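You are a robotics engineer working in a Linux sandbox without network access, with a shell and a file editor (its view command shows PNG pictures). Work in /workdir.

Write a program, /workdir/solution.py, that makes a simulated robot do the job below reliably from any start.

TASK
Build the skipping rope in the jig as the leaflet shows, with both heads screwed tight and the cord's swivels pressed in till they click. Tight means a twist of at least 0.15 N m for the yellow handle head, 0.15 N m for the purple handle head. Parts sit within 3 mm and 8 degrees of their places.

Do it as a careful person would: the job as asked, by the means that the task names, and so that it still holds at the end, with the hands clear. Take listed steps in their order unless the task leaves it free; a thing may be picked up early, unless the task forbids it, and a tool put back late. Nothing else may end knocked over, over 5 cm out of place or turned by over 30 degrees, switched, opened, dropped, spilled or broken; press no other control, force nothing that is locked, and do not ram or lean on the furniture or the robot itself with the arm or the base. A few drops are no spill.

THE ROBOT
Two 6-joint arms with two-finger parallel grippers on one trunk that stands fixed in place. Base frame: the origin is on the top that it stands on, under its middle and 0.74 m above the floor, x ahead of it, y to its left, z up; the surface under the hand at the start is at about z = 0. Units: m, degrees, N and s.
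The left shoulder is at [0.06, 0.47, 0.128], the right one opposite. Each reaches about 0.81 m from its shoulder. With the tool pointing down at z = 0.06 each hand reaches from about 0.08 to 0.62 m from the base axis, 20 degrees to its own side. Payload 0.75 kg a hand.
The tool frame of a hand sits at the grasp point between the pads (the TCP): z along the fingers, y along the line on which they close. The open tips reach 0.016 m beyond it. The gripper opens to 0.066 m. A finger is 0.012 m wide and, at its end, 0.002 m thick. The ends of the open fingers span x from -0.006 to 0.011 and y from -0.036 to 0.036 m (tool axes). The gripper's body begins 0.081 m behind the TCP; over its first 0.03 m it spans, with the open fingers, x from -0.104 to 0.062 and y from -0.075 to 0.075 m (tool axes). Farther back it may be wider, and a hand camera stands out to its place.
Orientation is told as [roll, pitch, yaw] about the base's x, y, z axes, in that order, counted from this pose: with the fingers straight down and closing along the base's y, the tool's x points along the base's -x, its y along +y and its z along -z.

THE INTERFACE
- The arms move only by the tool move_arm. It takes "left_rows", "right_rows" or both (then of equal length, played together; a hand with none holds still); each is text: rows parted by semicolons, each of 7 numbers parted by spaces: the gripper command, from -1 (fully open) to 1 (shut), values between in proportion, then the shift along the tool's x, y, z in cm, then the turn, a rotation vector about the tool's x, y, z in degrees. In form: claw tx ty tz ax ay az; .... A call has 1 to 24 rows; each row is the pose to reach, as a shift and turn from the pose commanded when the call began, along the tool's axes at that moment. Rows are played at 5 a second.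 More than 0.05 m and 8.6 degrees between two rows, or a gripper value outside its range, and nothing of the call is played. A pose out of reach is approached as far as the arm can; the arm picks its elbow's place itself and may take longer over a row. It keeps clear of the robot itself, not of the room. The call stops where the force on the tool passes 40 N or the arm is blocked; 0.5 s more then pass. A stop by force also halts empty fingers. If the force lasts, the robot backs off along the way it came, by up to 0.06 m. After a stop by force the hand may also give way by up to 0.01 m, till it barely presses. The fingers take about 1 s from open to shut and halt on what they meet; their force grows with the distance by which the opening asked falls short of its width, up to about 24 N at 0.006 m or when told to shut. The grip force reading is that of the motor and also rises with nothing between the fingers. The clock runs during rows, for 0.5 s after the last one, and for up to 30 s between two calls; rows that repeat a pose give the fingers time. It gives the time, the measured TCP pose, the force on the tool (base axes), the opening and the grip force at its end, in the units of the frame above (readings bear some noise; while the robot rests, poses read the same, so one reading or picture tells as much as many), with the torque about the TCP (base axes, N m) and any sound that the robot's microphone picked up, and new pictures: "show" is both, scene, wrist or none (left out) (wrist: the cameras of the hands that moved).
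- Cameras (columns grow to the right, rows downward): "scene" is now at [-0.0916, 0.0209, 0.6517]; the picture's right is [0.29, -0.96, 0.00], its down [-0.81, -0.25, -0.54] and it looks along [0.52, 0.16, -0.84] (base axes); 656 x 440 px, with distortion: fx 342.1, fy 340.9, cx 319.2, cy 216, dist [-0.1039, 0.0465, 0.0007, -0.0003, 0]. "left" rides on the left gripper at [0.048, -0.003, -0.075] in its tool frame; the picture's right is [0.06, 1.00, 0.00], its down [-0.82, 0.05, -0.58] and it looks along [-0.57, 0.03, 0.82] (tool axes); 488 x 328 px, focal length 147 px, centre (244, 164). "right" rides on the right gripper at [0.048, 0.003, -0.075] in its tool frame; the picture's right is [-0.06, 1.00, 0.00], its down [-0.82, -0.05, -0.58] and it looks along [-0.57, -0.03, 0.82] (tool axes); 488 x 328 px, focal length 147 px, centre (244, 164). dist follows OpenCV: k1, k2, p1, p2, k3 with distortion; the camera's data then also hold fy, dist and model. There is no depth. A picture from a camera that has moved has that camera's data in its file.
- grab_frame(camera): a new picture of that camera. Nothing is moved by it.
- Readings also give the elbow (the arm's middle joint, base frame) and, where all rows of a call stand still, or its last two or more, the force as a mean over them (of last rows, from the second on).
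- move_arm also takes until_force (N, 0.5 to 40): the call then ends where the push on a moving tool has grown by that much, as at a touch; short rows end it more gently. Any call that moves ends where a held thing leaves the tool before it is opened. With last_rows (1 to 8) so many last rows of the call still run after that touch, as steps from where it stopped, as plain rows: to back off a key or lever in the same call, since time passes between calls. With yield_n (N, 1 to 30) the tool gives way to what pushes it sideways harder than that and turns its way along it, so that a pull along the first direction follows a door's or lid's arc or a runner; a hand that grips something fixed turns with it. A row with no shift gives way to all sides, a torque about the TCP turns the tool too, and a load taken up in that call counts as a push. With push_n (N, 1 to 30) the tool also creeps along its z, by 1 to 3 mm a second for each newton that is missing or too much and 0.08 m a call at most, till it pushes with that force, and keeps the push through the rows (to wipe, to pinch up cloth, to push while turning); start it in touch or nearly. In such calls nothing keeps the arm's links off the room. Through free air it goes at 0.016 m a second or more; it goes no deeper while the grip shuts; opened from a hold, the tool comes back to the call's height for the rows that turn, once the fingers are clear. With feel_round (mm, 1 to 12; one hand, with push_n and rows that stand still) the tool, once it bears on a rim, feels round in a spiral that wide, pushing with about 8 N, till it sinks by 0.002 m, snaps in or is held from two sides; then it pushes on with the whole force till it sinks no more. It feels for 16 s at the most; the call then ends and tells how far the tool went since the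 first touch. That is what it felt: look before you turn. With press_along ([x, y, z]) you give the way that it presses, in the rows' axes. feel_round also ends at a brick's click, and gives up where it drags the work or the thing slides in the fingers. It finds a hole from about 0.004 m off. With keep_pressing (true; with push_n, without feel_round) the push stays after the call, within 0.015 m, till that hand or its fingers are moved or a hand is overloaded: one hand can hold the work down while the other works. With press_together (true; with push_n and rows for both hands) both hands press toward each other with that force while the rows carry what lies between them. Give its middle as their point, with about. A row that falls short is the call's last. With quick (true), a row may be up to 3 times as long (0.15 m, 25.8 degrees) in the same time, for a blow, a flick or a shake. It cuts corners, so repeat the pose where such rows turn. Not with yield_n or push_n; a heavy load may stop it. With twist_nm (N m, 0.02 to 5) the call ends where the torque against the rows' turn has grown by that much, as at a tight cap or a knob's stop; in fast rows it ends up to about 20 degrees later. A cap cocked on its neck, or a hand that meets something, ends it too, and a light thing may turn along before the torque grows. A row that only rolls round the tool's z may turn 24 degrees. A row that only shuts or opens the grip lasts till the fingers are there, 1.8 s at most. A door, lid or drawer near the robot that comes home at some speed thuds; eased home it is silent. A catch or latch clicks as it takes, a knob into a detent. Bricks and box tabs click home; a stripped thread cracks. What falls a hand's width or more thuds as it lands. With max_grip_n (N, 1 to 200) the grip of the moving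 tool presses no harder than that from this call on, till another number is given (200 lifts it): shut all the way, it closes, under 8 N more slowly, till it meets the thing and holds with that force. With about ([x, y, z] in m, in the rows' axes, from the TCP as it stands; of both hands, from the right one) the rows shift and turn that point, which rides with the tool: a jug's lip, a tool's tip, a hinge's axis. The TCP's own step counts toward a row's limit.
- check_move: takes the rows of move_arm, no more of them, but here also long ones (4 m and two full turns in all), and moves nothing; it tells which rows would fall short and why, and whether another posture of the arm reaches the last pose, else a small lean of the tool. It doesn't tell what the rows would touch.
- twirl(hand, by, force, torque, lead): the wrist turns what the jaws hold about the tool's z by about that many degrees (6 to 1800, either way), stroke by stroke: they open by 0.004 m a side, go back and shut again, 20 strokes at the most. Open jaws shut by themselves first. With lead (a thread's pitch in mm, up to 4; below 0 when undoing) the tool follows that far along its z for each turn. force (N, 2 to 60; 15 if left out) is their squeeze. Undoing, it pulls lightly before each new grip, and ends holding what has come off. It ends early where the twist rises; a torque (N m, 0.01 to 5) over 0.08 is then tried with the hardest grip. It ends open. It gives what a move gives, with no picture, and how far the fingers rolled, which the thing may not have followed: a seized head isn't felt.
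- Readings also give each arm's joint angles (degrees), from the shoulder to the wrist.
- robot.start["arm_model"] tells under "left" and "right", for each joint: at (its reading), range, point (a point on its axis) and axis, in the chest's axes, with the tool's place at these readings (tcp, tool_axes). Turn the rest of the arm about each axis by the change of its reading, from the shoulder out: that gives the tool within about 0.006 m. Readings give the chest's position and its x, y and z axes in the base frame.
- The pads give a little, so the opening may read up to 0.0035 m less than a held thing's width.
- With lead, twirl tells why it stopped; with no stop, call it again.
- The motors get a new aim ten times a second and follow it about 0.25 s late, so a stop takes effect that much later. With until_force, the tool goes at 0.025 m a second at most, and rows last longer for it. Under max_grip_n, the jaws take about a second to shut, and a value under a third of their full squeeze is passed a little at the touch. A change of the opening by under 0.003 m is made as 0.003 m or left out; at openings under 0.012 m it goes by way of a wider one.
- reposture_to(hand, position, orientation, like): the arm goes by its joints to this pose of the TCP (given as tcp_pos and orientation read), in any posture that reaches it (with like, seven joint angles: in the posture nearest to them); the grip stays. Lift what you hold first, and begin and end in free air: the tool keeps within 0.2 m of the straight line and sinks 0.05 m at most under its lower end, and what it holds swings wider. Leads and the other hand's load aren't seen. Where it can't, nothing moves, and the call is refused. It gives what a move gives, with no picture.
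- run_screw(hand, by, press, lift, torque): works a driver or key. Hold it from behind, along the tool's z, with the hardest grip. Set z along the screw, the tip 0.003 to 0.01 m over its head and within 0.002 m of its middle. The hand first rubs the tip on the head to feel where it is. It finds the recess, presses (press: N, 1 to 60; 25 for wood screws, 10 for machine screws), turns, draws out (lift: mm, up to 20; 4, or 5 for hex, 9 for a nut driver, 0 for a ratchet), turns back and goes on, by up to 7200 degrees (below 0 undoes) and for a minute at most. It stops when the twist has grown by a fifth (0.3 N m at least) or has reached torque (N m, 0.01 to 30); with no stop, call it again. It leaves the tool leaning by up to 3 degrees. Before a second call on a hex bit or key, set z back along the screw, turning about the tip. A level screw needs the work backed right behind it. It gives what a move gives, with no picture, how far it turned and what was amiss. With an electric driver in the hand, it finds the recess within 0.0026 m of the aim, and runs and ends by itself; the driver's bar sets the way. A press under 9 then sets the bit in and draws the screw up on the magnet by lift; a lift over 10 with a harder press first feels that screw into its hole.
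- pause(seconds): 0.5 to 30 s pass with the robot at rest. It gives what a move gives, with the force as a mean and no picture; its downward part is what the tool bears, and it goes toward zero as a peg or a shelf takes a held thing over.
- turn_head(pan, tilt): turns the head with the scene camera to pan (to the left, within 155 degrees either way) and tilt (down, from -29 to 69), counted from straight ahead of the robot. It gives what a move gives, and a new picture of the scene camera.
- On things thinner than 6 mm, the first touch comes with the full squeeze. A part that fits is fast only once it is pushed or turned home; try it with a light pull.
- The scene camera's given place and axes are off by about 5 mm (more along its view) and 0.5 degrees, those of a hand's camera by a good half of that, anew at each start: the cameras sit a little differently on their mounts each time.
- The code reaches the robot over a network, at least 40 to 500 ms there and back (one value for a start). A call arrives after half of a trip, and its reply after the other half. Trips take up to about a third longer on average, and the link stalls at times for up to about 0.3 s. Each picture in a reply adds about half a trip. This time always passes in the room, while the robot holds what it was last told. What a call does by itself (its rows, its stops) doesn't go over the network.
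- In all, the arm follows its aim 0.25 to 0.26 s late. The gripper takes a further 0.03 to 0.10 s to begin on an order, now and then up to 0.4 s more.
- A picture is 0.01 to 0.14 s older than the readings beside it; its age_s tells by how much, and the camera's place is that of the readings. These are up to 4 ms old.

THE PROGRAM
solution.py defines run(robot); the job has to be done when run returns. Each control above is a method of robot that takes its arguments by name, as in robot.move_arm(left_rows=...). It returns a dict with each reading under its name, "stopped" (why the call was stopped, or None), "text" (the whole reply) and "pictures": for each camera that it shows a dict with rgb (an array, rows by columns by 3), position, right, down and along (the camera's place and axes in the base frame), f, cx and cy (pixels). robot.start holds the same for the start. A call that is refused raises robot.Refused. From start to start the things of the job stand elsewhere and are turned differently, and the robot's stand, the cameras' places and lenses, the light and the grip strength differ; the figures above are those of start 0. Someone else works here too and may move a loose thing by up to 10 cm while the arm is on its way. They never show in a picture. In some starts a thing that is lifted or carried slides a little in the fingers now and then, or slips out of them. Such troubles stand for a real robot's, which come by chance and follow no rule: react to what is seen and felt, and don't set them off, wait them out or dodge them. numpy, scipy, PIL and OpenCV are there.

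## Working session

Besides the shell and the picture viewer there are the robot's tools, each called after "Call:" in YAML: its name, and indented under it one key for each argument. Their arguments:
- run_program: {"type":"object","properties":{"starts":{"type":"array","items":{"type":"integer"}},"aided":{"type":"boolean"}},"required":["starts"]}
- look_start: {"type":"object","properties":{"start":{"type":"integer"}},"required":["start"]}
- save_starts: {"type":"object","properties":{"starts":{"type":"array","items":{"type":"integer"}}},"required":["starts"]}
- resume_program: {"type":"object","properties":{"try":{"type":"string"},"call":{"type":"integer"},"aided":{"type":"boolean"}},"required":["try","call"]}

Start 0 reads:
clock: 0.0
left_tcp_pos: [0.3949, 0.4287, 0.2707]
left_orientation: [0.2, 0.9, 0.0]
left_ft_force: [0.0, 0.4, 0.5]
left_moment: [-0.01, 0.01, -0.05]
left_gripper_width: 0.066
left_finger_force: 0.1
left_joint angles: [7.1, -3.1, 0.0, 85.5, -0.1, 98.6, 7.0]
left_elbow: [0.1033, 0.4651, 0.431]
right_tcp_pos: [0.2889, 0.0079, 0.2155]
right_orientation: [-0.7, 0.4, 0.1]
right_ft_force: [0.0, 0.4, 0.6]
right_moment: [0.0, 0.0, -0.01]
right_gripper_width: 0.066
right_finger_force: 0.1
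right_joint angles: [64.4, 48.2, 0.0, 15.8, 0.1, 116.8, 64.3]
right_elbow: [0.1739, -0.2329, 0.284]
chest position: [-0.0001, 0.0001, 0.1281]
chest axes: [[1.0, -0.0004, 0.0], [0.0004, 1.0, 0.0], [0.0, 0.0, 1.0]]
head pan, tilt: [17.0, 57.3]
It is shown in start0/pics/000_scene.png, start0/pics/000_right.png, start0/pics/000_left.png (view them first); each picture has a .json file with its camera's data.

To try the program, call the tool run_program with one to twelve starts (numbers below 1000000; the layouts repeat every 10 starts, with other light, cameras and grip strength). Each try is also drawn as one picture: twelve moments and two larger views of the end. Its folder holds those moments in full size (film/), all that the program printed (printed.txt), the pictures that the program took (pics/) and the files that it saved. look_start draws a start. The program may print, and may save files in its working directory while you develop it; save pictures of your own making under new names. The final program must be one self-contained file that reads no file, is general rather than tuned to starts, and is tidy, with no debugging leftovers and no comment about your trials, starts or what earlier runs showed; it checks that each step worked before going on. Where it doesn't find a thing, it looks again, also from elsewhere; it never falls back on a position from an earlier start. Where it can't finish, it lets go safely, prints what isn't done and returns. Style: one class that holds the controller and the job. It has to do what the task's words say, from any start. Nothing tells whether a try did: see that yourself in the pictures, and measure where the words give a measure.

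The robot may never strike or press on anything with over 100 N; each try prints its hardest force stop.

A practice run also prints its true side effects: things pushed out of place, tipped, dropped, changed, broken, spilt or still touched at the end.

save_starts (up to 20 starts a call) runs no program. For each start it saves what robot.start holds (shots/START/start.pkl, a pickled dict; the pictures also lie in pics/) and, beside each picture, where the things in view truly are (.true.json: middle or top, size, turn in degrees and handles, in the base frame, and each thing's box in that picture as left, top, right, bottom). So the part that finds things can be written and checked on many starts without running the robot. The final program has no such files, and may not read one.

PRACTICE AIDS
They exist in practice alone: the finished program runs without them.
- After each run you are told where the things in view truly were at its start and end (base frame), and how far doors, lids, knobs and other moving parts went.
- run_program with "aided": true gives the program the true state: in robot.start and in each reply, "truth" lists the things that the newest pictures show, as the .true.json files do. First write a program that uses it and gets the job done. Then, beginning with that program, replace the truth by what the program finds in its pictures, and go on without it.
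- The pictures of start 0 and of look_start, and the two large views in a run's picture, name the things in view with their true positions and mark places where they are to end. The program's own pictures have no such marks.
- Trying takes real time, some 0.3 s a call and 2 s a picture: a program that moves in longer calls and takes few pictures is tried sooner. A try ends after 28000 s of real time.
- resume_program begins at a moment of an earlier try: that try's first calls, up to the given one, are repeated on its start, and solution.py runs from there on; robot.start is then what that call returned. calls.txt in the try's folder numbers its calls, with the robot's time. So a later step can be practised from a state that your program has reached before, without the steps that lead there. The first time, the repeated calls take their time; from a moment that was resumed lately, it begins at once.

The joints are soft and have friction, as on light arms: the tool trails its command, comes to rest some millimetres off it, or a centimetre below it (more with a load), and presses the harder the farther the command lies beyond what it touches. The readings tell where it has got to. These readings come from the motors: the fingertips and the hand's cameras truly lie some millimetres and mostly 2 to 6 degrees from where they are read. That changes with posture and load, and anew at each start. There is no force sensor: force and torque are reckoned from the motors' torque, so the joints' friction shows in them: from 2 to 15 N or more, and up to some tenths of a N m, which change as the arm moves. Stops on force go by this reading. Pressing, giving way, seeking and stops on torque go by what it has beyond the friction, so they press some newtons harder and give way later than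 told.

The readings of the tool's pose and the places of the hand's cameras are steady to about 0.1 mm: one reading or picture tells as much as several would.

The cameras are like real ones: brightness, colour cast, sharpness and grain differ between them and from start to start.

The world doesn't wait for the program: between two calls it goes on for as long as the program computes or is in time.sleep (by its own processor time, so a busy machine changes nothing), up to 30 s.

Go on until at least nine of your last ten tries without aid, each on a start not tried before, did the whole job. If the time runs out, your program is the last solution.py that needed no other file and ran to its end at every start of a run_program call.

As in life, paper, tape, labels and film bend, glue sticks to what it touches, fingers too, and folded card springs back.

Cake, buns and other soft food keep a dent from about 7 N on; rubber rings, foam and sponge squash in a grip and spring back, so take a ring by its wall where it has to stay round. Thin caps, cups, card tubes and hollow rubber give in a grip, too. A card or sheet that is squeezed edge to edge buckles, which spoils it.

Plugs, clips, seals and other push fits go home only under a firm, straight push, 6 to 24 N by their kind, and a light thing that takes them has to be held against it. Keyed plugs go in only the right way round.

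```bash
cd /workdir; ls -laR . | head -50; cat start0/pics/*.json
```

```text
.:
total 16
drwxr-xr-x  4 agent agent 4096 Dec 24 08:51 .
drwxr-xr-x 22 root  root  4096 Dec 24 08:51 ..
drwxr-xr-x  2 agent agent 4096 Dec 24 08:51 pics
drwxr-xr-x  3 agent agent 4096 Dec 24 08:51 start0

./pics:
total 8
drwxr-xr-x 2 agent agent 4096 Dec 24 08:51 .
drwxr-xr-x 4 agent agent 4096 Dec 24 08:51 ..

./start0:
total 12
drwxr-xr-x 3 agent agent 4096 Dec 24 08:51 .
drwxr-xr-x 4 agent agent 4096 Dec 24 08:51 ..
drwxr-xr-x 2 agent agent 4096 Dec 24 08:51 pics

./start0/pics:
total 980
drwxr-xr-x 2 agent agent   4096 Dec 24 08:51 .
drwxr-xr-x 3 agent agent   4096 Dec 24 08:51 ..
-rw-r--r-- 1 agent agent    197 Jan  1  1970 000_left.json
-rw-r--r-- 1 agent agent 276482 Jan  1  1970 000_left.png
-rw-r--r-- 1 agent agent    199 Jan  1  1970 000_right.json
-rw-r--r-- 1 agent agent 237836 Jan  1  1970 000_right.png
-rw-r--r-- 1 agent agent    278 Jan  1  1970 000_scene.json
-rw-r--r-- 1 agent agent 462743 Jan  1  1970 000_scene.png
{"position": [0.348, 0.4243, 0.3468], "right": [-0.0586, 0.9982, 0.0049], "down": [0.8261, 0.0458, 0.5617], "along": [0.5605, 0.0369, -0.8273], "f": 146.9, "cx": 244.0, "cy": 164.0, "age_s": 0.024}{"position": [0.242, 0.0115, 0.2898], "right": [0.0581, 0.9982, -0.0132], "down": [0.8207, -0.0402, 0.5699], "along": [0.5684, -0.0439, -0.8216], "f": 146.9, "cx": 244.0, "cy": 164.0, "age_s": 0.017}{"position": [-0.0916, 0.0209, 0.6517], "right": [0.2916, -0.9566, 0.0], "down": [-0.8053, -0.2455, -0.5396], "along": [0.5162, 0.1573, -0.8419], "f": 342.1, "cx": 319.2, "cy": 216.0, "fy": 340.9, "dist": [-0.1039, 0.0465, 0.0007, -0.0003, 0], "model": "radial", "age_s": 0.033}
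```

View /workdir/start0/pics/000_scene.png

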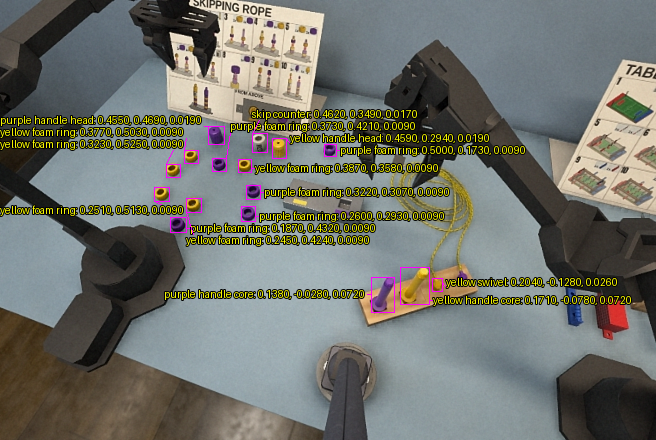

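View /workdir/start0/pics/000_right.png

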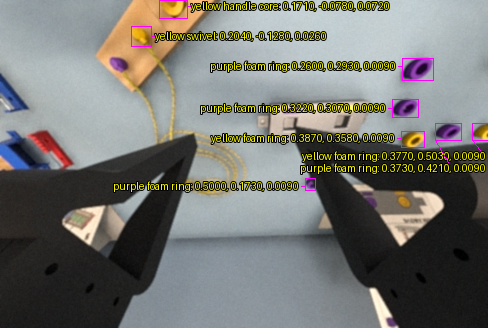

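View /workdir/start0/pics/000_left.png

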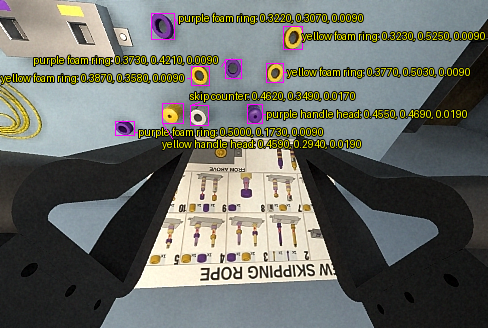

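Call:
save_starts:
  starts: [0,1,2,3,4,5,6,7,8,9,10,11,12,13,14,15,16,17,18,19]

```text
shots/0: start.pkl, pics/000_scene.true.json, pics/000_right.true.json, pics/000_left.true.json
shots/1: start.pkl, pics/000_scene.true.json, pics/000_right.true.json, pics/000_left.true.json
shots/2: start.pkl, pics/000_scene.true.json, pics/000_right.true.json, pics/000_left.true.json
shots/3: start.pkl, pics/000_scene.true.json, pics/000_right.true.json, pics/000_left.true.json
shots/4: start.pkl, pics/000_scene.true.json, pics/000_right.true.json, pics/000_left.true.json
shots/5: start.pkl, pics/000_scene.true.json, pics/000_right.true.json, pics/000_left.true.json
shots/6: start.pkl, pics/000_scene.true.json, pics/000_right.true.json, pics/000_left.true.json
shots/7: start.pkl, pics/000_scene.true.json, pics/000_right.true.json, pics/000_left.true.json
shots/8: start.pkl, pics/000_scene.true.json, pics/000_right.true.json, pics/000_left.true.json
shots/9: start.pkl, pics/000_scene.true.json, pics/000_right.true.json, pics/000_left.true.json
shots/10: start.pkl, pics/000_scene.true.json, pics/000_right.true.json, pics/000_left.true.json
shots/11: start.pkl, pics/000_scene.true.json, pics/000_right.true.json, pics/000_left.true.json
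shots/12: start.pkl, pics/000_scene.true.json, pics/000_right.true.json, pics/000_left.true.json
shots/13: start.pkl, pics/000_scene.true.json, pics/000_right.true.json, pics/000_left.true.json
shots/14: start.pkl, pics/000_scene.true.json, pics/000_right.true.json, pics/000_left.true.json
shots/15: start.pkl, pics/000_scene.true.json, pics/000_right.true.json, pics/000_left.true.json
shots/16: start.pkl, pics/000_scene.true.json, pics/000_right.true.json, pics/000_left.true.json
shots/17: start.pkl, pics/000_scene.true.json, pics/000_right.true.json, pics/000_left.true.json
shots/18: start.pkl, pics/000_scene.true.json, pics/000_right.true.json, pics/000_left.true.json
shots/19: start.pkl, pics/000_scene.true.json, pics/000_right.true.json, pics/000_left.true.json
```

```bash
cd /workdir; ls -R shots | head -40; nproc; free -g; python3 -c "import cv2, numpy, scipy, sys; print(cv2.__version__, numpy.__version__, scipy.__version__, sys.version)"; pip list 2>/dev/null
```

```text
shots:
0
1
10
11
12
13
14
15
16
17
18
19
2
3
4
5
6
7
8
9

shots/0:
pics
start.pkl

shots/0/pics:
000_left.json
000_left.png
000_left.true.json
000_right.json
000_right.png
000_right.true.json
000_scene.json
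000_scene.png
000_scene.true.json

shots/1:
pics
start.pkl
2
               total        used        free      shared  buff/cache   available
Mem:               3           0           3           0           0           3
Swap:              0           0           0
4.12.0 2.3.5 1.16.1 3.13.15 (main, Aug  5 2026, 12:25:43) [GCC 15.3.0]
```

```bash
cd /workdir; cat shots/0/pics/000_scene.true.json; echo; python3 -c "
import pickle
d=pickle.load(open('shots/0/start.pkl','rb'))
for k,v in d.items():
    if k=='pictures':
        for c,p in v.items(): print(c,{a:(b if a!='rgb' else b.shape) for a,b in p.items()})
    else: print(k,':',v)
"
```

```text
{"time_s": 0.0, "things": [{"name": "yellow handle core", "centre": [0.171, -0.078, 0.072], "size": [0.03, 0.03, 0.137], "yaw": -57.0, "tilt": 0, "foot_top_z": [0.004, 0.141], "box": [400, 267, 429, 304]}, {"name": "purple handle core", "centre": [0.138, -0.028, 0.072], "size": [0.03, 0.03, 0.137], "yaw": -57.0, "tilt": 0, "foot_top_z": [0.004, 0.141], "box": [371, 277, 394, 312]}, {"name": "purple foam ring", "centre": [0.187, 0.432, 0.009], "size": [0.03, 0.029, 0.017], "yaw": -127.0, "tilt": 0, "foot_top_z": [0.0, 0.017], "box": [170, 217, 186, 232]}, {"name": "yellow foam ring", "centre": [0.251, 0.513, 0.009], "size": [0.03, 0.029, 0.017], "yaw": -88.0, "tilt": 0, "foot_top_z": [0.0, 0.017], "box": [154, 187, 169, 201]}, {"name": "purple foam ring", "centre": [0.322, 0.307, 0.009], "size": [0.03, 0.029, 0.017], "yaw": -94.0, "tilt": 0, "foot_top_z": [0.0, 0.017], "box": [246, 185, 260, 199]}, {"name": "yellow foam ring", "centre": [0.387, 0.358, 0.009], "size": [0.03, 0.029, 0.017], "yaw": -58.0, "tilt": 0, "foot_top_z": [0.0, 0.017], "box": [238, 159, 251, 172]}, {"name": "yellow foam ring", "centre": [0.245, 0.424, 0.009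], "size": [0.03, 0.029, 0.017], "yaw": -69.0, "tilt": 0, "foot_top_z": [0.0, 0.017], "box": [186, 198, 201, 212]}, {"name": "purple foam ring", "centre": [0.26, 0.293, 0.009], "size": [0.03, 0.029, 0.017], "yaw": -86.0, "tilt": 0, "foot_top_z": [0.0, 0.017], "box": [241, 206, 255, 221]}, {"name": "yellow foam ring", "centre": [0.323, 0.525, 0.009], "size": [0.03, 0.029, 0.017], "yaw": -107.0, "tilt": 0, "foot_top_z": [0.0, 0.017], "box": [166, 164, 180, 177]}, {"name": "purple foam ring", "centre": [0.5, 0.173, 0.009], "size": [0.03, 0.029, 0.017], "yaw": -66.0, "tilt": 0, "foot_top_z": [0.0, 0.017], "box": [324, 144, 336, 156]}, {"name": "yellow foam ring", "centre": [0.377, 0.503, 0.009], "size": [0.03, 0.029, 0.017], "yaw": -112.0, "tilt": 0, "foot_top_z": [0.0, 0.017], "box": [184, 150, 198, 163]}, {"name": "purple foam ring", "centre": [0.373, 0.421, 0.009], "size": [0.03, 0.029, 0.017], "yaw": -108.0, "tilt": 0, "foot_top_z": [0.0, 0.017], "box": [212, 158, 226, 171]}, {"name": "skip counter", "centre": [0.462, 0.349, 0.017], "size": [0.034, 0.032, 0.034], "yaw": -67.0, "tilt": 0, "foot_top_z": [0.0, 0.034], "box": [252, 133, 267, 152]}, {"name": "yellow handle head", "centre": [0.459, 0.294, 0.019], "size": [0.032, 0.03, 0.038], "yaw": -94.0, "tilt": 0, "foot_top_z": [0.0, 0.038], "box": [272, 138, 286, 158]}, {"name": "yellow swivel", "centre": [0.204, -0.128, 0.026], "size": [0.017, 0.017, 0.03], "yaw": -57.0, "tilt": 0, "foot_top_z": [0.011, 0.041], "box": [432, 278, 442, 291]}, {"name": "purple handle head", "centre": [0.455, 0.469, 0.019], "size": [0.032, 0.03, 0.038], "yaw": -88.0, "tilt": 0, "foot_top_z": [0.0, 0.038], "box": [208, 126, 224, 144]}]}
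stopped : None
text : clock: 0.0
left_tcp_pos: [0.3949, 0.4287, 0.2707]
left_orientation: [0.2, 0.9, 0.0]
left_ft_force: [0.0, 0.4, 0.5]
left_moment: [-0.01, 0.01, -0.05]
left_gripper_width: 0.066
left_finger_force: 0.1
left_joint angles: [7.1, -3.1, 0.0, 85.5, -0.1, 98.6, 7.0]
left_elbow: [0.1033, 0.4651, 0.431]
right_tcp_pos: [0.2889, 0.0079, 0.2155]
right_orientation: [-0.7, 0.4, 0.1]
right_ft_force: [0.0, 0.4, 0.6]
right_moment: [0.0, 0.0, -0.01]
right_gripper_width: 0.066
right_finger_force: 0.1
right_joint angles: [64.4, 48.2, 0.0, 15.8, 0.1, 116.8, 64.3]
right_elbow: [0.1739, -0.2329, 0.284]
chest position: [-0.0001, 0.0001, 0.1281]
chest axes: [[1.0, -0.0004, 0.0], [0.0004, 1.0, 0.0], [0.0, 0.0, 1.0]]
head pan, tilt: [17.0, 57.3]
clock : 0.0
left_tcp_pos : [0.3949, 0.4287, 0.2707]
left_orientation : [0.2, 0.9, 0.0]
left_ft_force : [0.0, 0.4, 0.5]
left_moment : [-0.01, 0.01, -0.05]
left_gripper_width : 0.066
left_finger_force : 0.1
left_joint angles : [7.1, -3.1, 0.0, 85.5, -0.1, 98.6, 7.0]
left_elbow : [0.1033, 0.4651, 0.431]
right_tcp_pos : [0.2889, 0.0079, 0.2155]
right_orientation : [-0.7, 0.4, 0.1]
right_ft_force : [0.0, 0.4, 0.6]
right_moment : [0.0, 0.0, -0.01]
right_gripper_width : 0.066
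right_finger_force : 0.1
right_joint angles : [64.4, 48.2, 0.0, 15.8, 0.1, 116.8, 64.3]
right_elbow : [0.1739, -0.2329, 0.284]
chest position : [-0.0001, 0.0001, 0.1281]
chest axes : [[1.0, -0.0004, 0.0], [0.0004, 1.0, 0.0], [0.0, 0.0, 1.0]]
head pan, tilt : [17.0, 57.3]
scene {'position': array([-0.0916,  0.0209,  0.6517]), 'right': array([ 0.2916, -0.9566,  0.    ]), 'down': array([-0.8053, -0.2455, -0.5396]), 'along': array([ 0.5162,  0.1573, -0.8419]), 'f': 342.1, 'cx': 319.2, 'cy': 216.0, 'fy': 340.9, 'dist': array([-0.1039,  0.0465,  0.0007, -0.0003,  0.    ]), 'model': 'radial', 'age_s': 0.033, 'rgb': (440, 656, 3)}
right {'position': array([0.242 , 0.0115, 0.2898]), 'right': array([ 0.0581,  0.9982, -0.0132]), 'down': array([ 0.8207, -0.0402,  0.5699]), 'along': array([ 0.5684, -0.0439, -0.8216]), 'f': 146.9, 'cx': 244.0, 'cy': 164.0, 'age_s': 0.017, 'rgb': (328, 488, 3)}
left {'position': array([0.348 , 0.4243, 0.3468]), 'right': array([-0.0586,  0.9982,  0.0049]), 'down': array([0.8261, 0.0458, 0.5617]), 'along': array([ 0.5605,  0.0369, -0.8273]), 'f': 146.9, 'cx': 244.0, 'cy': 164.0, 'age_s': 0.024, 'rgb': (328, 488, 3)}
arm_model : {'left': {'at': [7.08, -3.11, 0.0, 85.5, -0.12, 98.56, 7.01], 'range': [[-175.0, 175.0], [-104.0, 70.0], [0.0, 0.0], [2.0, 178.0], [-175.0, 175.0], [-105.0, 126.0], [-175.0, 175.0]], 'point': [[0.06, 0.47, -0.048], [0.06, 0.47, 0.0], [0.06, 0.47, 0.0], [0.1029, 0.4647, 0.3028], [0.2996, 0.4402, 0.3293], [0.3979, 0.428, 0.3426], [0.3963, 0.4284, 0.2378]], 'axis': [[0.0, 0.0, -1.0], [0.1233, 0.9924, 0.0], [0.0, 0.0, 0.0], [0.1233, 0.9924, 0.0], [-0.9836, 0.1222, -0.1325], [0.123, 0.9924, 0.0021], [0.0161, -0.0041, 0.9999]], 'slides': [False, False, False, False, False, False, False], 'tcp': [0.3948, 0.4288, 0.1429], 'tool_axes': [[-0.9999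, 0.0001, 0.0153], [0.0002, 1.0, 0.0041], [-0.0153, 0.0041, -0.9999]]}, 'right': {'at': [64.41, 48.22, 0.0, 15.77, 0.05, 116.82, 64.26], 'range': [[-175.0, 175.0], [-104.0, 70.0], [0.0, 0.0], [2.0, 178.0], [-175.0, 175.0], [-105.0, 126.0], [-175.0, 175.0]], 'point': [[0.06, -0.47, -0.048], [0.06, -0.47, 0.0], [0.06, -0.47, 0.0], [0.1737, -0.2324, 0.1555], [0.2514, -0.0703, 0.2432], [0.2902, 0.0107, 0.2871], [0.2895, 0.0094, 0.1823]], 'axis': [[0.0, 0.0, 1.0], [-0.9019, 0.4319, 0.0], [0.0, 0.0, 0.0], [-0.9019, 0.4319, 0.0], [0.3881, 0.8106, 0.4385], [-0.9021, 0.4315, 0.0008], [-0.0069, -0.0124, -0.9999]], 'slides': [False, False, False, False, False, False, False], 'tcp': [0.2889, 0.0083, 0.0874], 'tool_axes': [[-1.0, -0.0023, 0.0061], [-0.0023, 0.9999, -0.0124], [-0.0061, -0.0124, -0.9999]]}}
```

```bash
cd /workdir; mkdir -p v; python3 -c "
import cv2, numpy as np
ims=[cv2.imread(f'shots/{i}/pics/000_scene.png') for i in range(10)]
cv2.imwrite('v/a.png',np.vstack([np.hstack(ims[0:2]),np.hstack(ims[2:4]),np.hstack(ims[4:6])]))
cv2.imwrite('v/b.png',np.vstack([np.hstack(ims[6:8]),np.hstack(ims[8:10])]))
cv2.imwrite('v/c.png',cv2.resize(ims[0][0:240,130:400],None,fx=5,fy=5,interpolation=cv2.INTER_CUBIC))
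"
```

```text
(no output)
```

View /workdir/v/a.png

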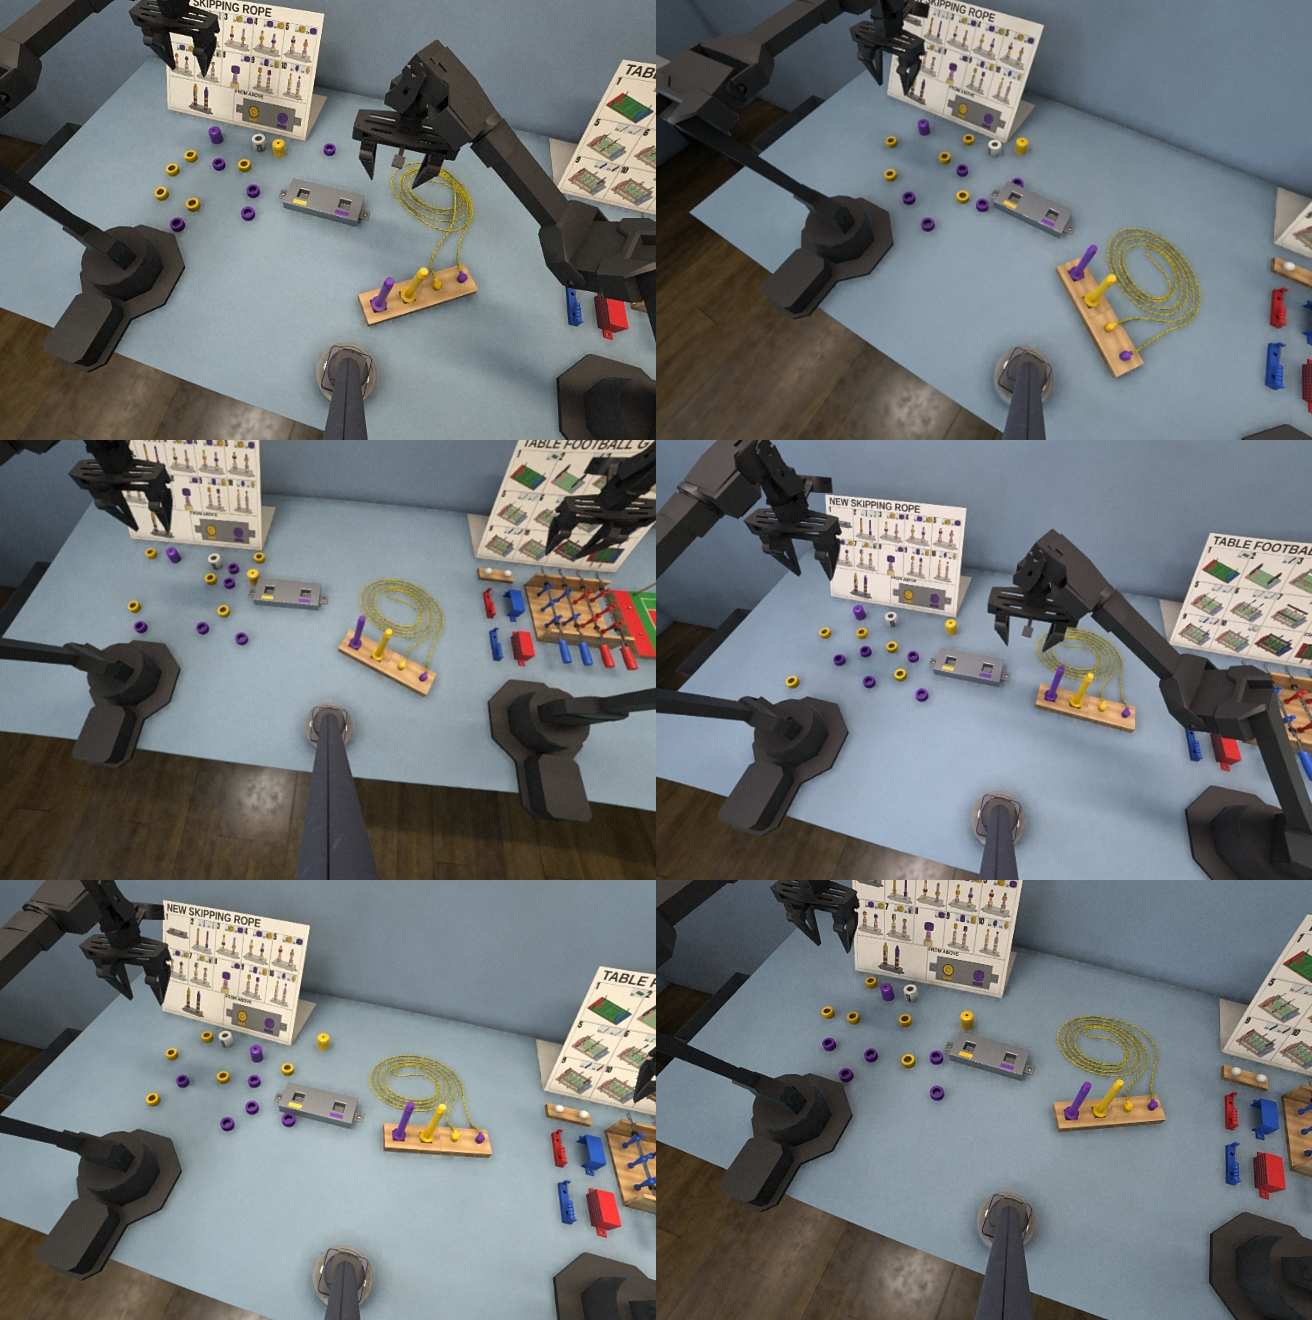

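View /workdir/v/b.png

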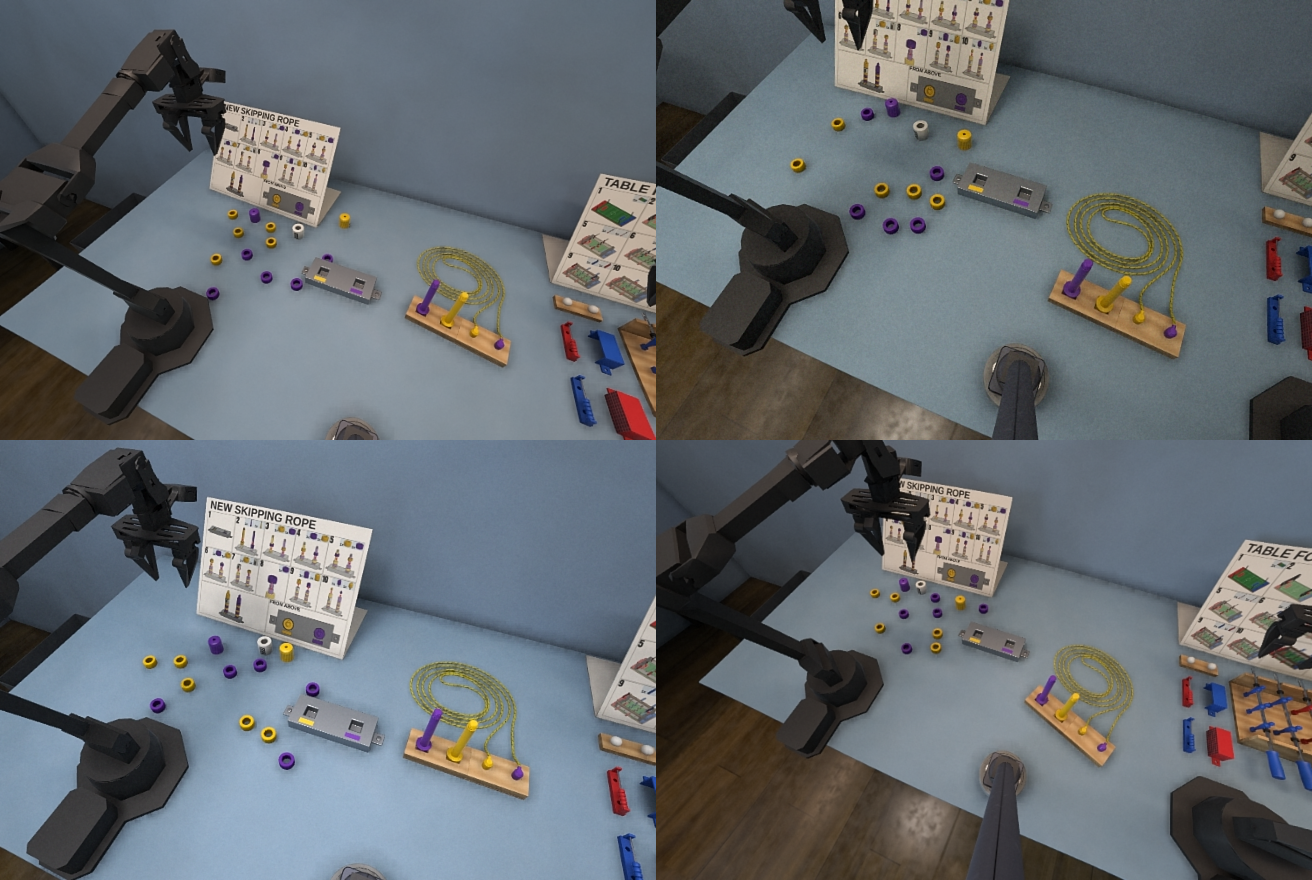

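View /workdir/v/c.png

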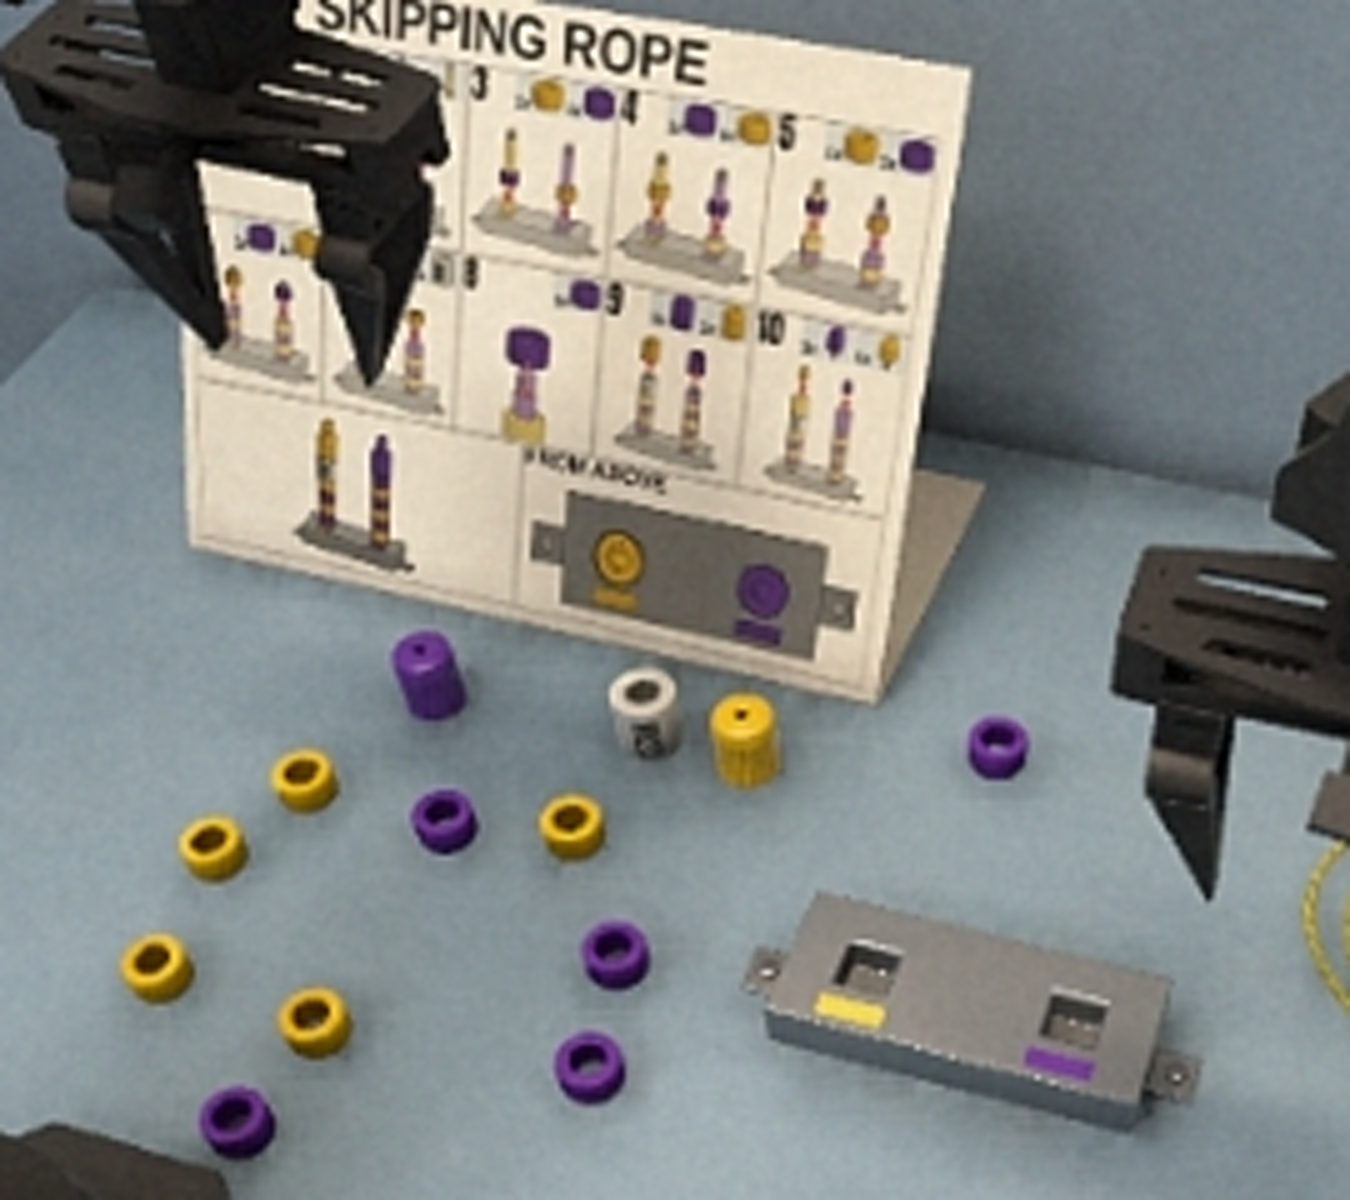

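```bash
cd /workdir; python3 -c "
import pickle, json
for i in range(12):
    d=pickle.load(open(f'shots/{i}/start.pkl','rb'))
    print('START',i,d['left_tcp_pos'],d['left_orientation'],d['right_tcp_pos'],d['right_orientation'],d['head pan, tilt'],d['chest position'],d['pictures']['scene']['position'],d['pictures']['scene']['f'],d['pictures']['left']['f'],d['pictures']['right']['f'], d['pictures']['left'].get('dist'),d['arm_model']['left']['point'][1])
    T={}
    for c in ['scene','left','right']:
        for t in json.load(open(f'shots/{i}/pics/000_{c}.true.json'))['things']:
            T[(t['name'],tuple(t['centre']))]=t
    print('  '+'; '.join(f\"{k[0].replace('yellow','Y').replace('purple','P').replace('handle ','').replace('foam ','')} {k[1][0]},{k[1][1]}\"+(f\" y{t['yaw']:.0f}\" if 'ring' not in k[0] else '') for k,t in sorted(T.items())))
"
```

```text
START 0 [0.3949, 0.4287, 0.2707] [0.2, 0.9, 0.0] [0.2889, 0.0079, 0.2155] [-0.7, 0.4, 0.1] [17.0, 57.3] [-0.0001, 0.0001, 0.1281] [-0.0916  0.0209  0.6517] 342.1 146.9 146.9 None [0.06, 0.47, 0.0]
  P ring 0.187,0.432; P ring 0.26,0.293; P ring 0.322,0.307; P ring 0.373,0.421; P ring 0.5,0.173; P core 0.138,-0.028 y-57; P head 0.455,0.469 y-88; skip counter 0.462,0.349 y-67; Y ring 0.245,0.424; Y ring 0.251,0.513; Y ring 0.323,0.525; Y ring 0.377,0.503; Y ring 0.387,0.358; Y core 0.171,-0.078 y-57; Y head 0.459,0.294 y-94; Y swivel 0.204,-0.128 y-57
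START 1 [0.3221, 0.479, 0.2439] [0.1, 0.7, 0.0] [0.3953, -0.4692, 0.2032] [0.0, 0.8, 0.2] [30.4, 57.3] [0.0, 0.0003, 0.128] [-0.0983  0.0362  0.6518] 328.6 146.9 146.9 None [0.06, 0.47, 0.0]
  P ring 0.181,0.328; P ring 0.219,0.41; P ring 0.29,0.248; P ring 0.357,0.345; P ring 0.388,0.205; P core 0.231,-0.009 y-129; P head 0.431,0.516 y-93; skip counter 0.458,0.307 y-121; Y ring 0.252,0.494; Y ring 0.287,0.3; Y ring 0.346,0.566; Y ring 0.37,0.407; Y ring 0.459,0.387; Y core 0.194,-0.056 y-129; Y head 0.501,0.249 y-73; Y swivel 0.156,-0.103 y-129
START 2 [0.2998, 0.3777, 0.2646] [0.2, 0.7, -0.1] [0.3958, -0.4698, 0.2033] [-0.1, 0.8, 0.3] [6.5, 66.3] [0.0, 0.0001, 0.128] [-0.0999  0.0069  0.6414] 287.2 146.9 146.9 None [0.06, 0.47, 0.0]
  P ring 0.196,0.234; P ring 0.2,0.507; P ring 0.214,0.341; P ring 0.36,0.307; P ring 0.412,0.308; P core 0.207,-0.045 y-114; P head 0.437,0.493 y-99; skip counter 0.424,0.361 y-91; Y ring 0.259,0.549; Y ring 0.269,0.299; Y ring 0.369,0.362; Y ring 0.446,0.571; Y ring 0.457,0.242; Y core 0.182,-0.1 y-114; Y head 0.379,0.239 y-66; Y swivel 0.158,-0.155 y-114
START 3 [0.2802, 0.4132, 0.3213] [0.3, 0.6, -0.1] [0.2885, 0.0057, 0.2151] [-0.9, 0.5, 0.2] [13.6, 54.0] [0.0, -0.0002, 0.1281] [-0.0868  0.0177  0.6561] 306.0 146.9 146.9 None [0.06, 0.47, 0.0]
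  P ring 0.234,0.233; P ring 0.238,0.376; P ring 0.283,0.486; P ring 0.326,0.428; P ring 0.339,0.293; P core 0.294,-0.071 y-94; P head 0.451,0.505 y-64; skip counter 0.446,0.398 y-61; Y ring 0.19,0.574; Y ring 0.276,0.305; Y ring 0.356,0.361; Y ring 0.361,0.574; Y ring 0.384,0.466; Y core 0.289,-0.131 y-94; Y head 0.455,0.221 y-115; Y swivel 0.285,-0.191 y-94
START 4 [0.3227, 0.4793, 0.2676] [0.1, 0.7, 0.1] [0.3956, -0.471, 0.2038] [-0.1, 0.7, 0.0] [16.6, 54.1] [0.0002, -0.0001, 0.128] [-0.088   0.0215  0.6559] 337.3 146.9 146.9 None [0.06, 0.47, 0.0]
  P ring 0.233,0.323; P ring 0.282,0.194; P ring 0.29,0.286; P ring 0.313,0.483; P ring 0.363,0.311; P core 0.305,-0.049 y-78; P head 0.443,0.337 y-62; skip counter 0.468,0.436 y-99; Y ring 0.242,0.524; Y ring 0.353,0.39; Y ring 0.386,0.558; Y ring 0.422,0.245; Y ring 0.471,0.496; Y core 0.317,-0.108 y-78; Y head 0.531,0.184 y-57; Y swivel 0.329,-0.167 y-78
START 5 [0.3435, 0.466, 0.2389] [0.1, 0.7, 0.0] [0.3956, -0.4695, 0.2033] [-0.1, 0.8, 0.0] [19.1, 62.0] [0.0, -0.0, 0.1278] [-0.0976  0.0215  0.6461] 337.1 146.9 146.9 None [0.06, 0.47, 0.0]
  P ring 0.185,0.429; P ring 0.209,0.217; P ring 0.248,0.513; P ring 0.252,0.4; P ring 0.295,0.254; P core 0.248,-0.066 y-66; P head 0.44,0.45 y-128; skip counter 0.455,0.39 y-93; Y ring 0.265,0.31; Y ring 0.335,0.57; Y ring 0.34,0.498; Y ring 0.373,0.369; Y ring 0.467,0.515; Y core 0.273,-0.12 y-66; Y head 0.415,0.222 y-78; Y swivel 0.297,-0.175 y-66
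START 6 [0.3298, 0.4694, 0.3375] [-0.1, 0.7, 0.0] [0.3953, -0.4696, 0.2033] [-0.1, 0.9, -0.1] [22.7, 44.4] [-0.0, 0.0001, 0.128] [-0.0822  0.0325  0.6694] 301.9 146.9 146.9 None [0.06, 0.47, 0.0]
  P ring 0.178,0.423; P ring 0.274,0.322; P ring 0.285,0.241; P ring 0.319,0.409; P ring 0.389,0.197; P core 0.326,-0.069 y-100; P head 0.455,0.463 y-106; skip counter 0.446,0.311 y-88; Y ring 0.271,0.478; Y ring 0.38,0.477; Y ring 0.383,0.367; Y ring 0.436,0.398; Y ring 0.439,0.536; Y core 0.316,-0.128 y-100; Y head 0.539,0.199 y-101; Y swivel 0.306,-0.187 y-100
START 7 [0.3243, 0.4154, 0.3139] [0.1, 0.6, 0.1] [0.3955, -0.4706, 0.2037] [-0.2, 0.8, 0.2] [21.5, 58.4] [-0.0, -0.0, 0.1281] [-0.0946  0.0258  0.6505] 373.3 146.9 146.9 None [0.06, 0.47, 0.0]
  P ring 0.181,0.316; P ring 0.186,0.396; P ring 0.201,0.267; P ring 0.331,0.285; P ring 0.437,0.519; P core 0.174,-0.046 y-96; P head 0.47,0.465 y-85; skip counter 0.426,0.367 y-115; Y ring 0.243,0.587; Y ring 0.25,0.374; Y ring 0.265,0.253; Y ring 0.271,0.309; Y ring 0.383,0.569; Y core 0.168,-0.106 y-96; Y head 0.434,0.262 y-114; Y swivel 0.161,-0.165 y-96
START 8 [0.3303, 0.4742, 0.2657] [0.1, 0.7, 0.1] [0.3965, -0.4702, 0.2603] [-0.1, 0.7, 0.0] [21.1, 48.8] [-0.0001, 0.0, 0.128] [-0.085   0.0289  0.663 ] 364.5 146.9 146.9 None [0.06, 0.47, 0.0]
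  P ring 0.179,0.195; P ring 0.195,0.508; P ring 0.334,0.406; P ring 0.352,0.209; P ring 0.375,0.349; P core 0.294,-0.042 y-92; P head 0.388,0.475 y-81; skip counter 0.428,0.362 y-85; Y ring 0.217,0.251; Y ring 0.226,0.305; Y ring 0.266,0.476; Y ring 0.291,0.603; Y ring 0.319,0.533; Y core 0.292,-0.102 y-92; Y head 0.425,0.303 y-85; Y swivel 0.29,-0.162 y-92
START 9 [0.2597, 0.3287, 0.3277] [0.4, 0.5, 0.0] [0.3954, -0.4696, 0.2034] [-0.1, 0.8, 0.2] [21.6, 57.9] [-0.0, -0.0001, 0.128] [-0.0942  0.0261  0.651 ] 270.2 146.9 146.9 None [0.06, 0.47, 0.0]
  P ring 0.225,0.364; P ring 0.337,0.439; P ring 0.379,0.341; P ring 0.435,0.377; P ring 0.449,0.213; P core 0.208,-0.035 y-114; P head 0.445,0.497 y-104; skip counter 0.454,0.437 y-95; Y ring 0.257,0.286; Y ring 0.26,0.478; Y ring 0.305,0.305; Y ring 0.381,0.577; Y ring 0.389,0.502; Y core 0.184,-0.09 y-114; Y head 0.437,0.287 y-105; Y swivel 0.16,-0.145 y-114
START 10 [0.3233, 0.4835, 0.3144] [0.1, 0.8, 0.0] [0.3953, -0.4709, 0.2033] [-0.1, 0.9, 0.0] [27.1, 63.3] [0.0001, -0.0001, 0.1281] [-0.1028  0.0293  0.6446] 327.2 146.9 146.9 None [0.06, 0.47, 0.0]
  P ring 0.187,0.432; P ring 0.26,0.293; P ring 0.321,0.307; P ring 0.373,0.421; P ring 0.5,0.174; P core 0.138,-0.027 y-57; P head 0.455,0.469 y-88; skip counter 0.462,0.349 y-67; Y ring 0.245,0.424; Y ring 0.25,0.513; Y ring 0.323,0.525; Y ring 0.376,0.503; Y ring 0.387,0.358; Y core 0.171,-0.078 y-57; Y head 0.459,0.294 y-94; Y swivel 0.204,-0.128 y-57
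START 11 [0.3434, 0.3964, 0.2508] [0.3, 0.7, 0.0] [0.3953, -0.4691, 0.2031] [0.0, 0.8, 0.2] [27.2, 60.4] [-0.0001, 0.0, 0.1281] [-0.0995  0.0311  0.6481] 292.6 146.9 146.9 None [0.06, 0.47, 0.0]
  P ring 0.181,0.328; P ring 0.219,0.41; P ring 0.29,0.248; P ring 0.357,0.345; P ring 0.388,0.205; P core 0.231,-0.009 y-129; P head 0.431,0.516 y-93; skip counter 0.458,0.307 y-121; Y ring 0.252,0.494; Y ring 0.287,0.3; Y ring 0.346,0.566; Y ring 0.37,0.407; Y ring 0.459,0.387; Y core 0.194,-0.056 y-129; Y head 0.501,0.249 y-73; Y swivel 0.156,-0.103 y-129
```

Call:
look_start:
  start: 8

```text
clock: 0.0
left_tcp_pos: [0.3303, 0.4742, 0.2657]
left_orientation: [0.1, 0.7, 0.1]
left_ft_force: [-0.1, 0.0, 0.2]
left_moment: [-0.01, -0.02, 0.01]
left_gripper_width: 0.066
left_finger_force: 0.0
left_joint angles: [-0.8, -16.0, 0.0, 99.7, -0.1, 97.0, -0.8]
left_elbow: [0.0348, 0.47, 0.4328]
right_tcp_pos: [0.3965, -0.4702, 0.2603]
right_orientation: [-0.1, 0.7, 0.0]
right_ft_force: [-0.4, 0.1, 0.2]
right_moment: [0.01, -0.01, 0.03]
right_gripper_width: 0.066
right_finger_force: 0.0
right_joint angles: [0.1, -3.6, 0.0, 88.1, -0.1, 96.3, 0.0]
right_elbow: [0.0999, -0.47, 0.4311]
chest position: [-0.0001, 0.0, 0.128]
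chest axes: [[1.0, 0.0, 0.0], [0.0, 1.0, 0.0], [0.0, 0.0, 1.0]]
head pan, tilt: [21.1, 48.8]
pictures: runs/002_start8/pics/000_scene.png, runs/002_start8/pics/000_right.png, runs/002_start8/pics/000_left.png
```

View /workdir/runs/002_start8/pics/000_scene.png

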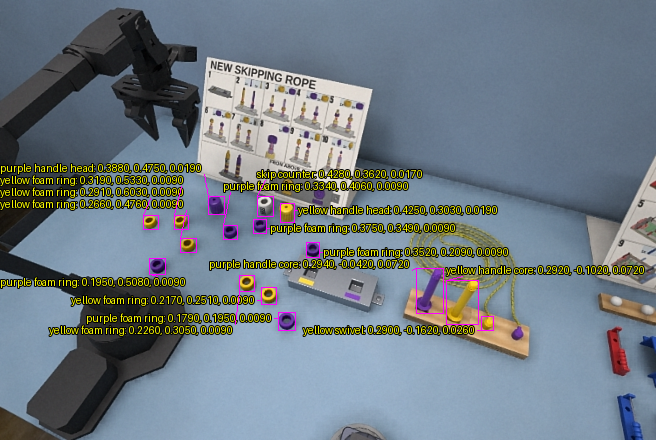

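```bash
cd /workdir; mkdir -p dev; cat > dev/geo.py <<'EOF'
import numpy as np, cv2, pickle, json
from scipy.spatial.transform import Rotation as Rot
def KD(p):
    K=np.array([[p['f'],0,p['cx']],[0,p.get('fy',p['f']),p['cy']],[0,0,1.]])
    return K,np.array(p.get('dist',np.zeros(5)),float)
def camR(p): return np.array([p['right'],p['down'],p['along']],float).T
def ray(p,uv):
    K,D=KD(p)
    n=cv2.undistortPoints(np.array(uv,float).reshape(-1,1,2),K,D).reshape(-1,2)
    d=np.c_[n,np.ones(len(n))]@camR(p).T
    return d
def onplane(p,uv,z):
    d=ray(p,uv); o=np.array(p['position'])
    return o+d*((z-o[2])/d[:,2])[:,None]
def proj(p,X):
    K,D=KD(p)
    c=(np.array(X,float).reshape(-1,3)-np.array(p['position']))@camR(p)
    return cv2.projectPoints(c,np.zeros(3),np.zeros(3),K,D)[0].reshape(-1,2)
def start(i): return pickle.load(open(f'/workdir/shots/{i}/start.pkl','rb'))
EOF
python3 -c "
import sys; sys.path.insert(0,'dev')
from geo import *
p=start(0)['pictures']['scene']
print(onplane(p,[[167.5,109],[305.5,140],[326,97]],0))
for z in [.15,.2,.22,.25]: print(onplane(p,[[323.5,14]],z))
print(onplane(p,[[303.5,193.5],[344.5,203.5]],.03))
print(onplane(p,[[283,194],[365,215]],.003))
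print(onplane(p,[[283.3,207],[356,226]],.0))
print(onplane(p,[[283,201],[357.3,220]],.03))
print(onplane(p,[[346,375]],.0))
"

```

```text
[[0.53659435 0.67796535 0.        ]
 [0.52766205 0.24767124 0.        ]
 [0.71612569 0.24596068 0.        ]]
[[0.90390391 0.31085131 0.15      ]]
[[0.80469084 0.28195443 0.2       ]]
[[0.76500561 0.27039568 0.22      ]]
[[0.70547778 0.25305755 0.25      ]]
[[0.33713019 0.18857305 0.03      ]
 [0.3374435  0.0931254  0.03      ]]
[[0.34034283 0.24159528 0.003     ]
 [0.33892806 0.04382925 0.003     ]]
[[0.30751225 0.22901108 0.        ]
 [0.3064984  0.05664791 0.        ]]
[[0.30415729 0.22567968 0.03      ]
 [0.30364607 0.05588483 0.03      ]]
[[ 0.00091356 -0.00059926  0.        ]]
```

```bash
cd /workdir; cat > dev/base.py <<'EOF'
import numpy as np, cv2, pickle, time
from scipy.spatial.transform import Rotation as Rot
np.set_printoptions(precision=4, suppress=True, linewidth=200)
R0=np.diag([-1.,1,-1])
def Rof(rpy): return Rot.from_euler('xyz',rpy,degrees=True).as_matrix()@R0
def rpyof(R): return Rot.from_matrix(R@R0).as_euler('xyz',degrees=True)
class Ctl:
    def __init__(s,robot):
        s.r=robot; s.last=robot.start; s.grip={'left':-1,'right':-1}; s.log=[]
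    def call(s,name,**k):
        o=getattr(s.r,name)(**k)
        if 'left_tcp_pos' in o: s.last=o
        s.log.append((name,k,o)); return o
    def pose(s,h): return np.array(s.last[h+'_tcp_pos']),Rof(s.last[h+'_orientation'])
    def st(s,h,tag=''):
        o=s.last
        print(tag,h,'t',o['clock'],o[h+'_tcp_pos'],o[h+'_orientation'],'F',o[h+'_ft_force'],'M',o[h+'_moment'],'w',o[h+'_gripper_width'],o[h+'_finger_force'],'stop',o['stopped'],o.get('sound',''))
    def go(s,h,p,rpy,step=.03,astep=7,hold=0,**k):
        p0,Ra=s.pose(h); R=Rof(rpy)
        d=Ra.T@(np.array(p)-p0); w=Rot.from_matrix(Ra.T@R).as_rotvec(degrees=True)
        n=int(max(1,np.ceil(np.linalg.norm(d)/step),np.ceil(np.linalg.norm(w)/astep)))
        m=min(n,24-hold)
        fs=[i/n for i in range(1,m+1)]+[m/n]*hold
        rows=';'.join(' '.join('%.4f'%x for x in [s.grip[h],*(d*100*f),*(w*f)]) for f in fs)
        o=s.call('move_arm',**{h+'_rows':rows},**k)
        if m<n and not o['stopped']: return s.go(h,p,rpy,step,astep,hold,**k)
        return o
    def rel(s,h,d,n=1,hold=0,**k):
        p0,Ra=s.pose(h); d=Ra.T@np.array(d,float)
        fs=[i/n for i in range(1,n+1)]+[1]*hold
        rows=';'.join(' '.join('%.4f'%x for x in [s.grip[h],*(d*100*f),0,0,0]) for f in fs)
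        return s.call('move_arm',**{h+'_rows':rows},**k)
    def jaw(s,h,g,**k):
        s.grip[h]=g
        return s.call('move_arm',**{h+'_rows':'%.3f 0 0 0 0 0 0'%g},**k)
    def pic(s,c):
        return s.call('grab_frame',camera=c)['pictures'][c]
    def save(s): pickle.dump(dict(start=s.r.start,log=s.log),open('log.pkl','wb'))
EOF
cat > dev/e1.py <<'EOF'
def run(robot):
    c=Ctl(robot)
    import os; print(os.getcwd(), os.listdir('.'), [a for a in dir(robot) if not a.startswith('_')])
    try:
        for z in [.26,.17]:
          for y in ([.58,.46,.34] if z>.2 else [.34,.46,.58]):
            c.go('left',[.52 if z>.2 else .5,y,z],[0,-55,0]); c.st('left'); c.pic('left')
        print(c.log[-2][2]['text']); print(c.log[-1][2]['text']); print(c.log[-1][2].keys())
        c.go('left',[.35,.4,.2],[0,0,0]); c.st('left'); c.pic('left')
        c.go('left',[.34,.2,.15],[0,0,0]); c.st('left'); c.pic('left')
        c.go('left',[.34,.15,.08],[0,0,0]); c.st('left'); c.pic('left')
        c.go('left',[.3,.4,.25],[0,0,0]); c.st('left')
        c.go('right',[.3,-.12,.22],[0,0,0]); c.st('right'); c.pic('right')
        c.go('right',[.3,-.2,.22],[0,0,0]); c.st('right')
        c.go('right',[.3,-.21,.1],[0,0,0]); c.st('right'); c.pic('right')
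        c.pic('scene')
    finally: c.save()
EOF
cat dev/base.py dev/e1.py > solution.py
```

```text
(no output)
```

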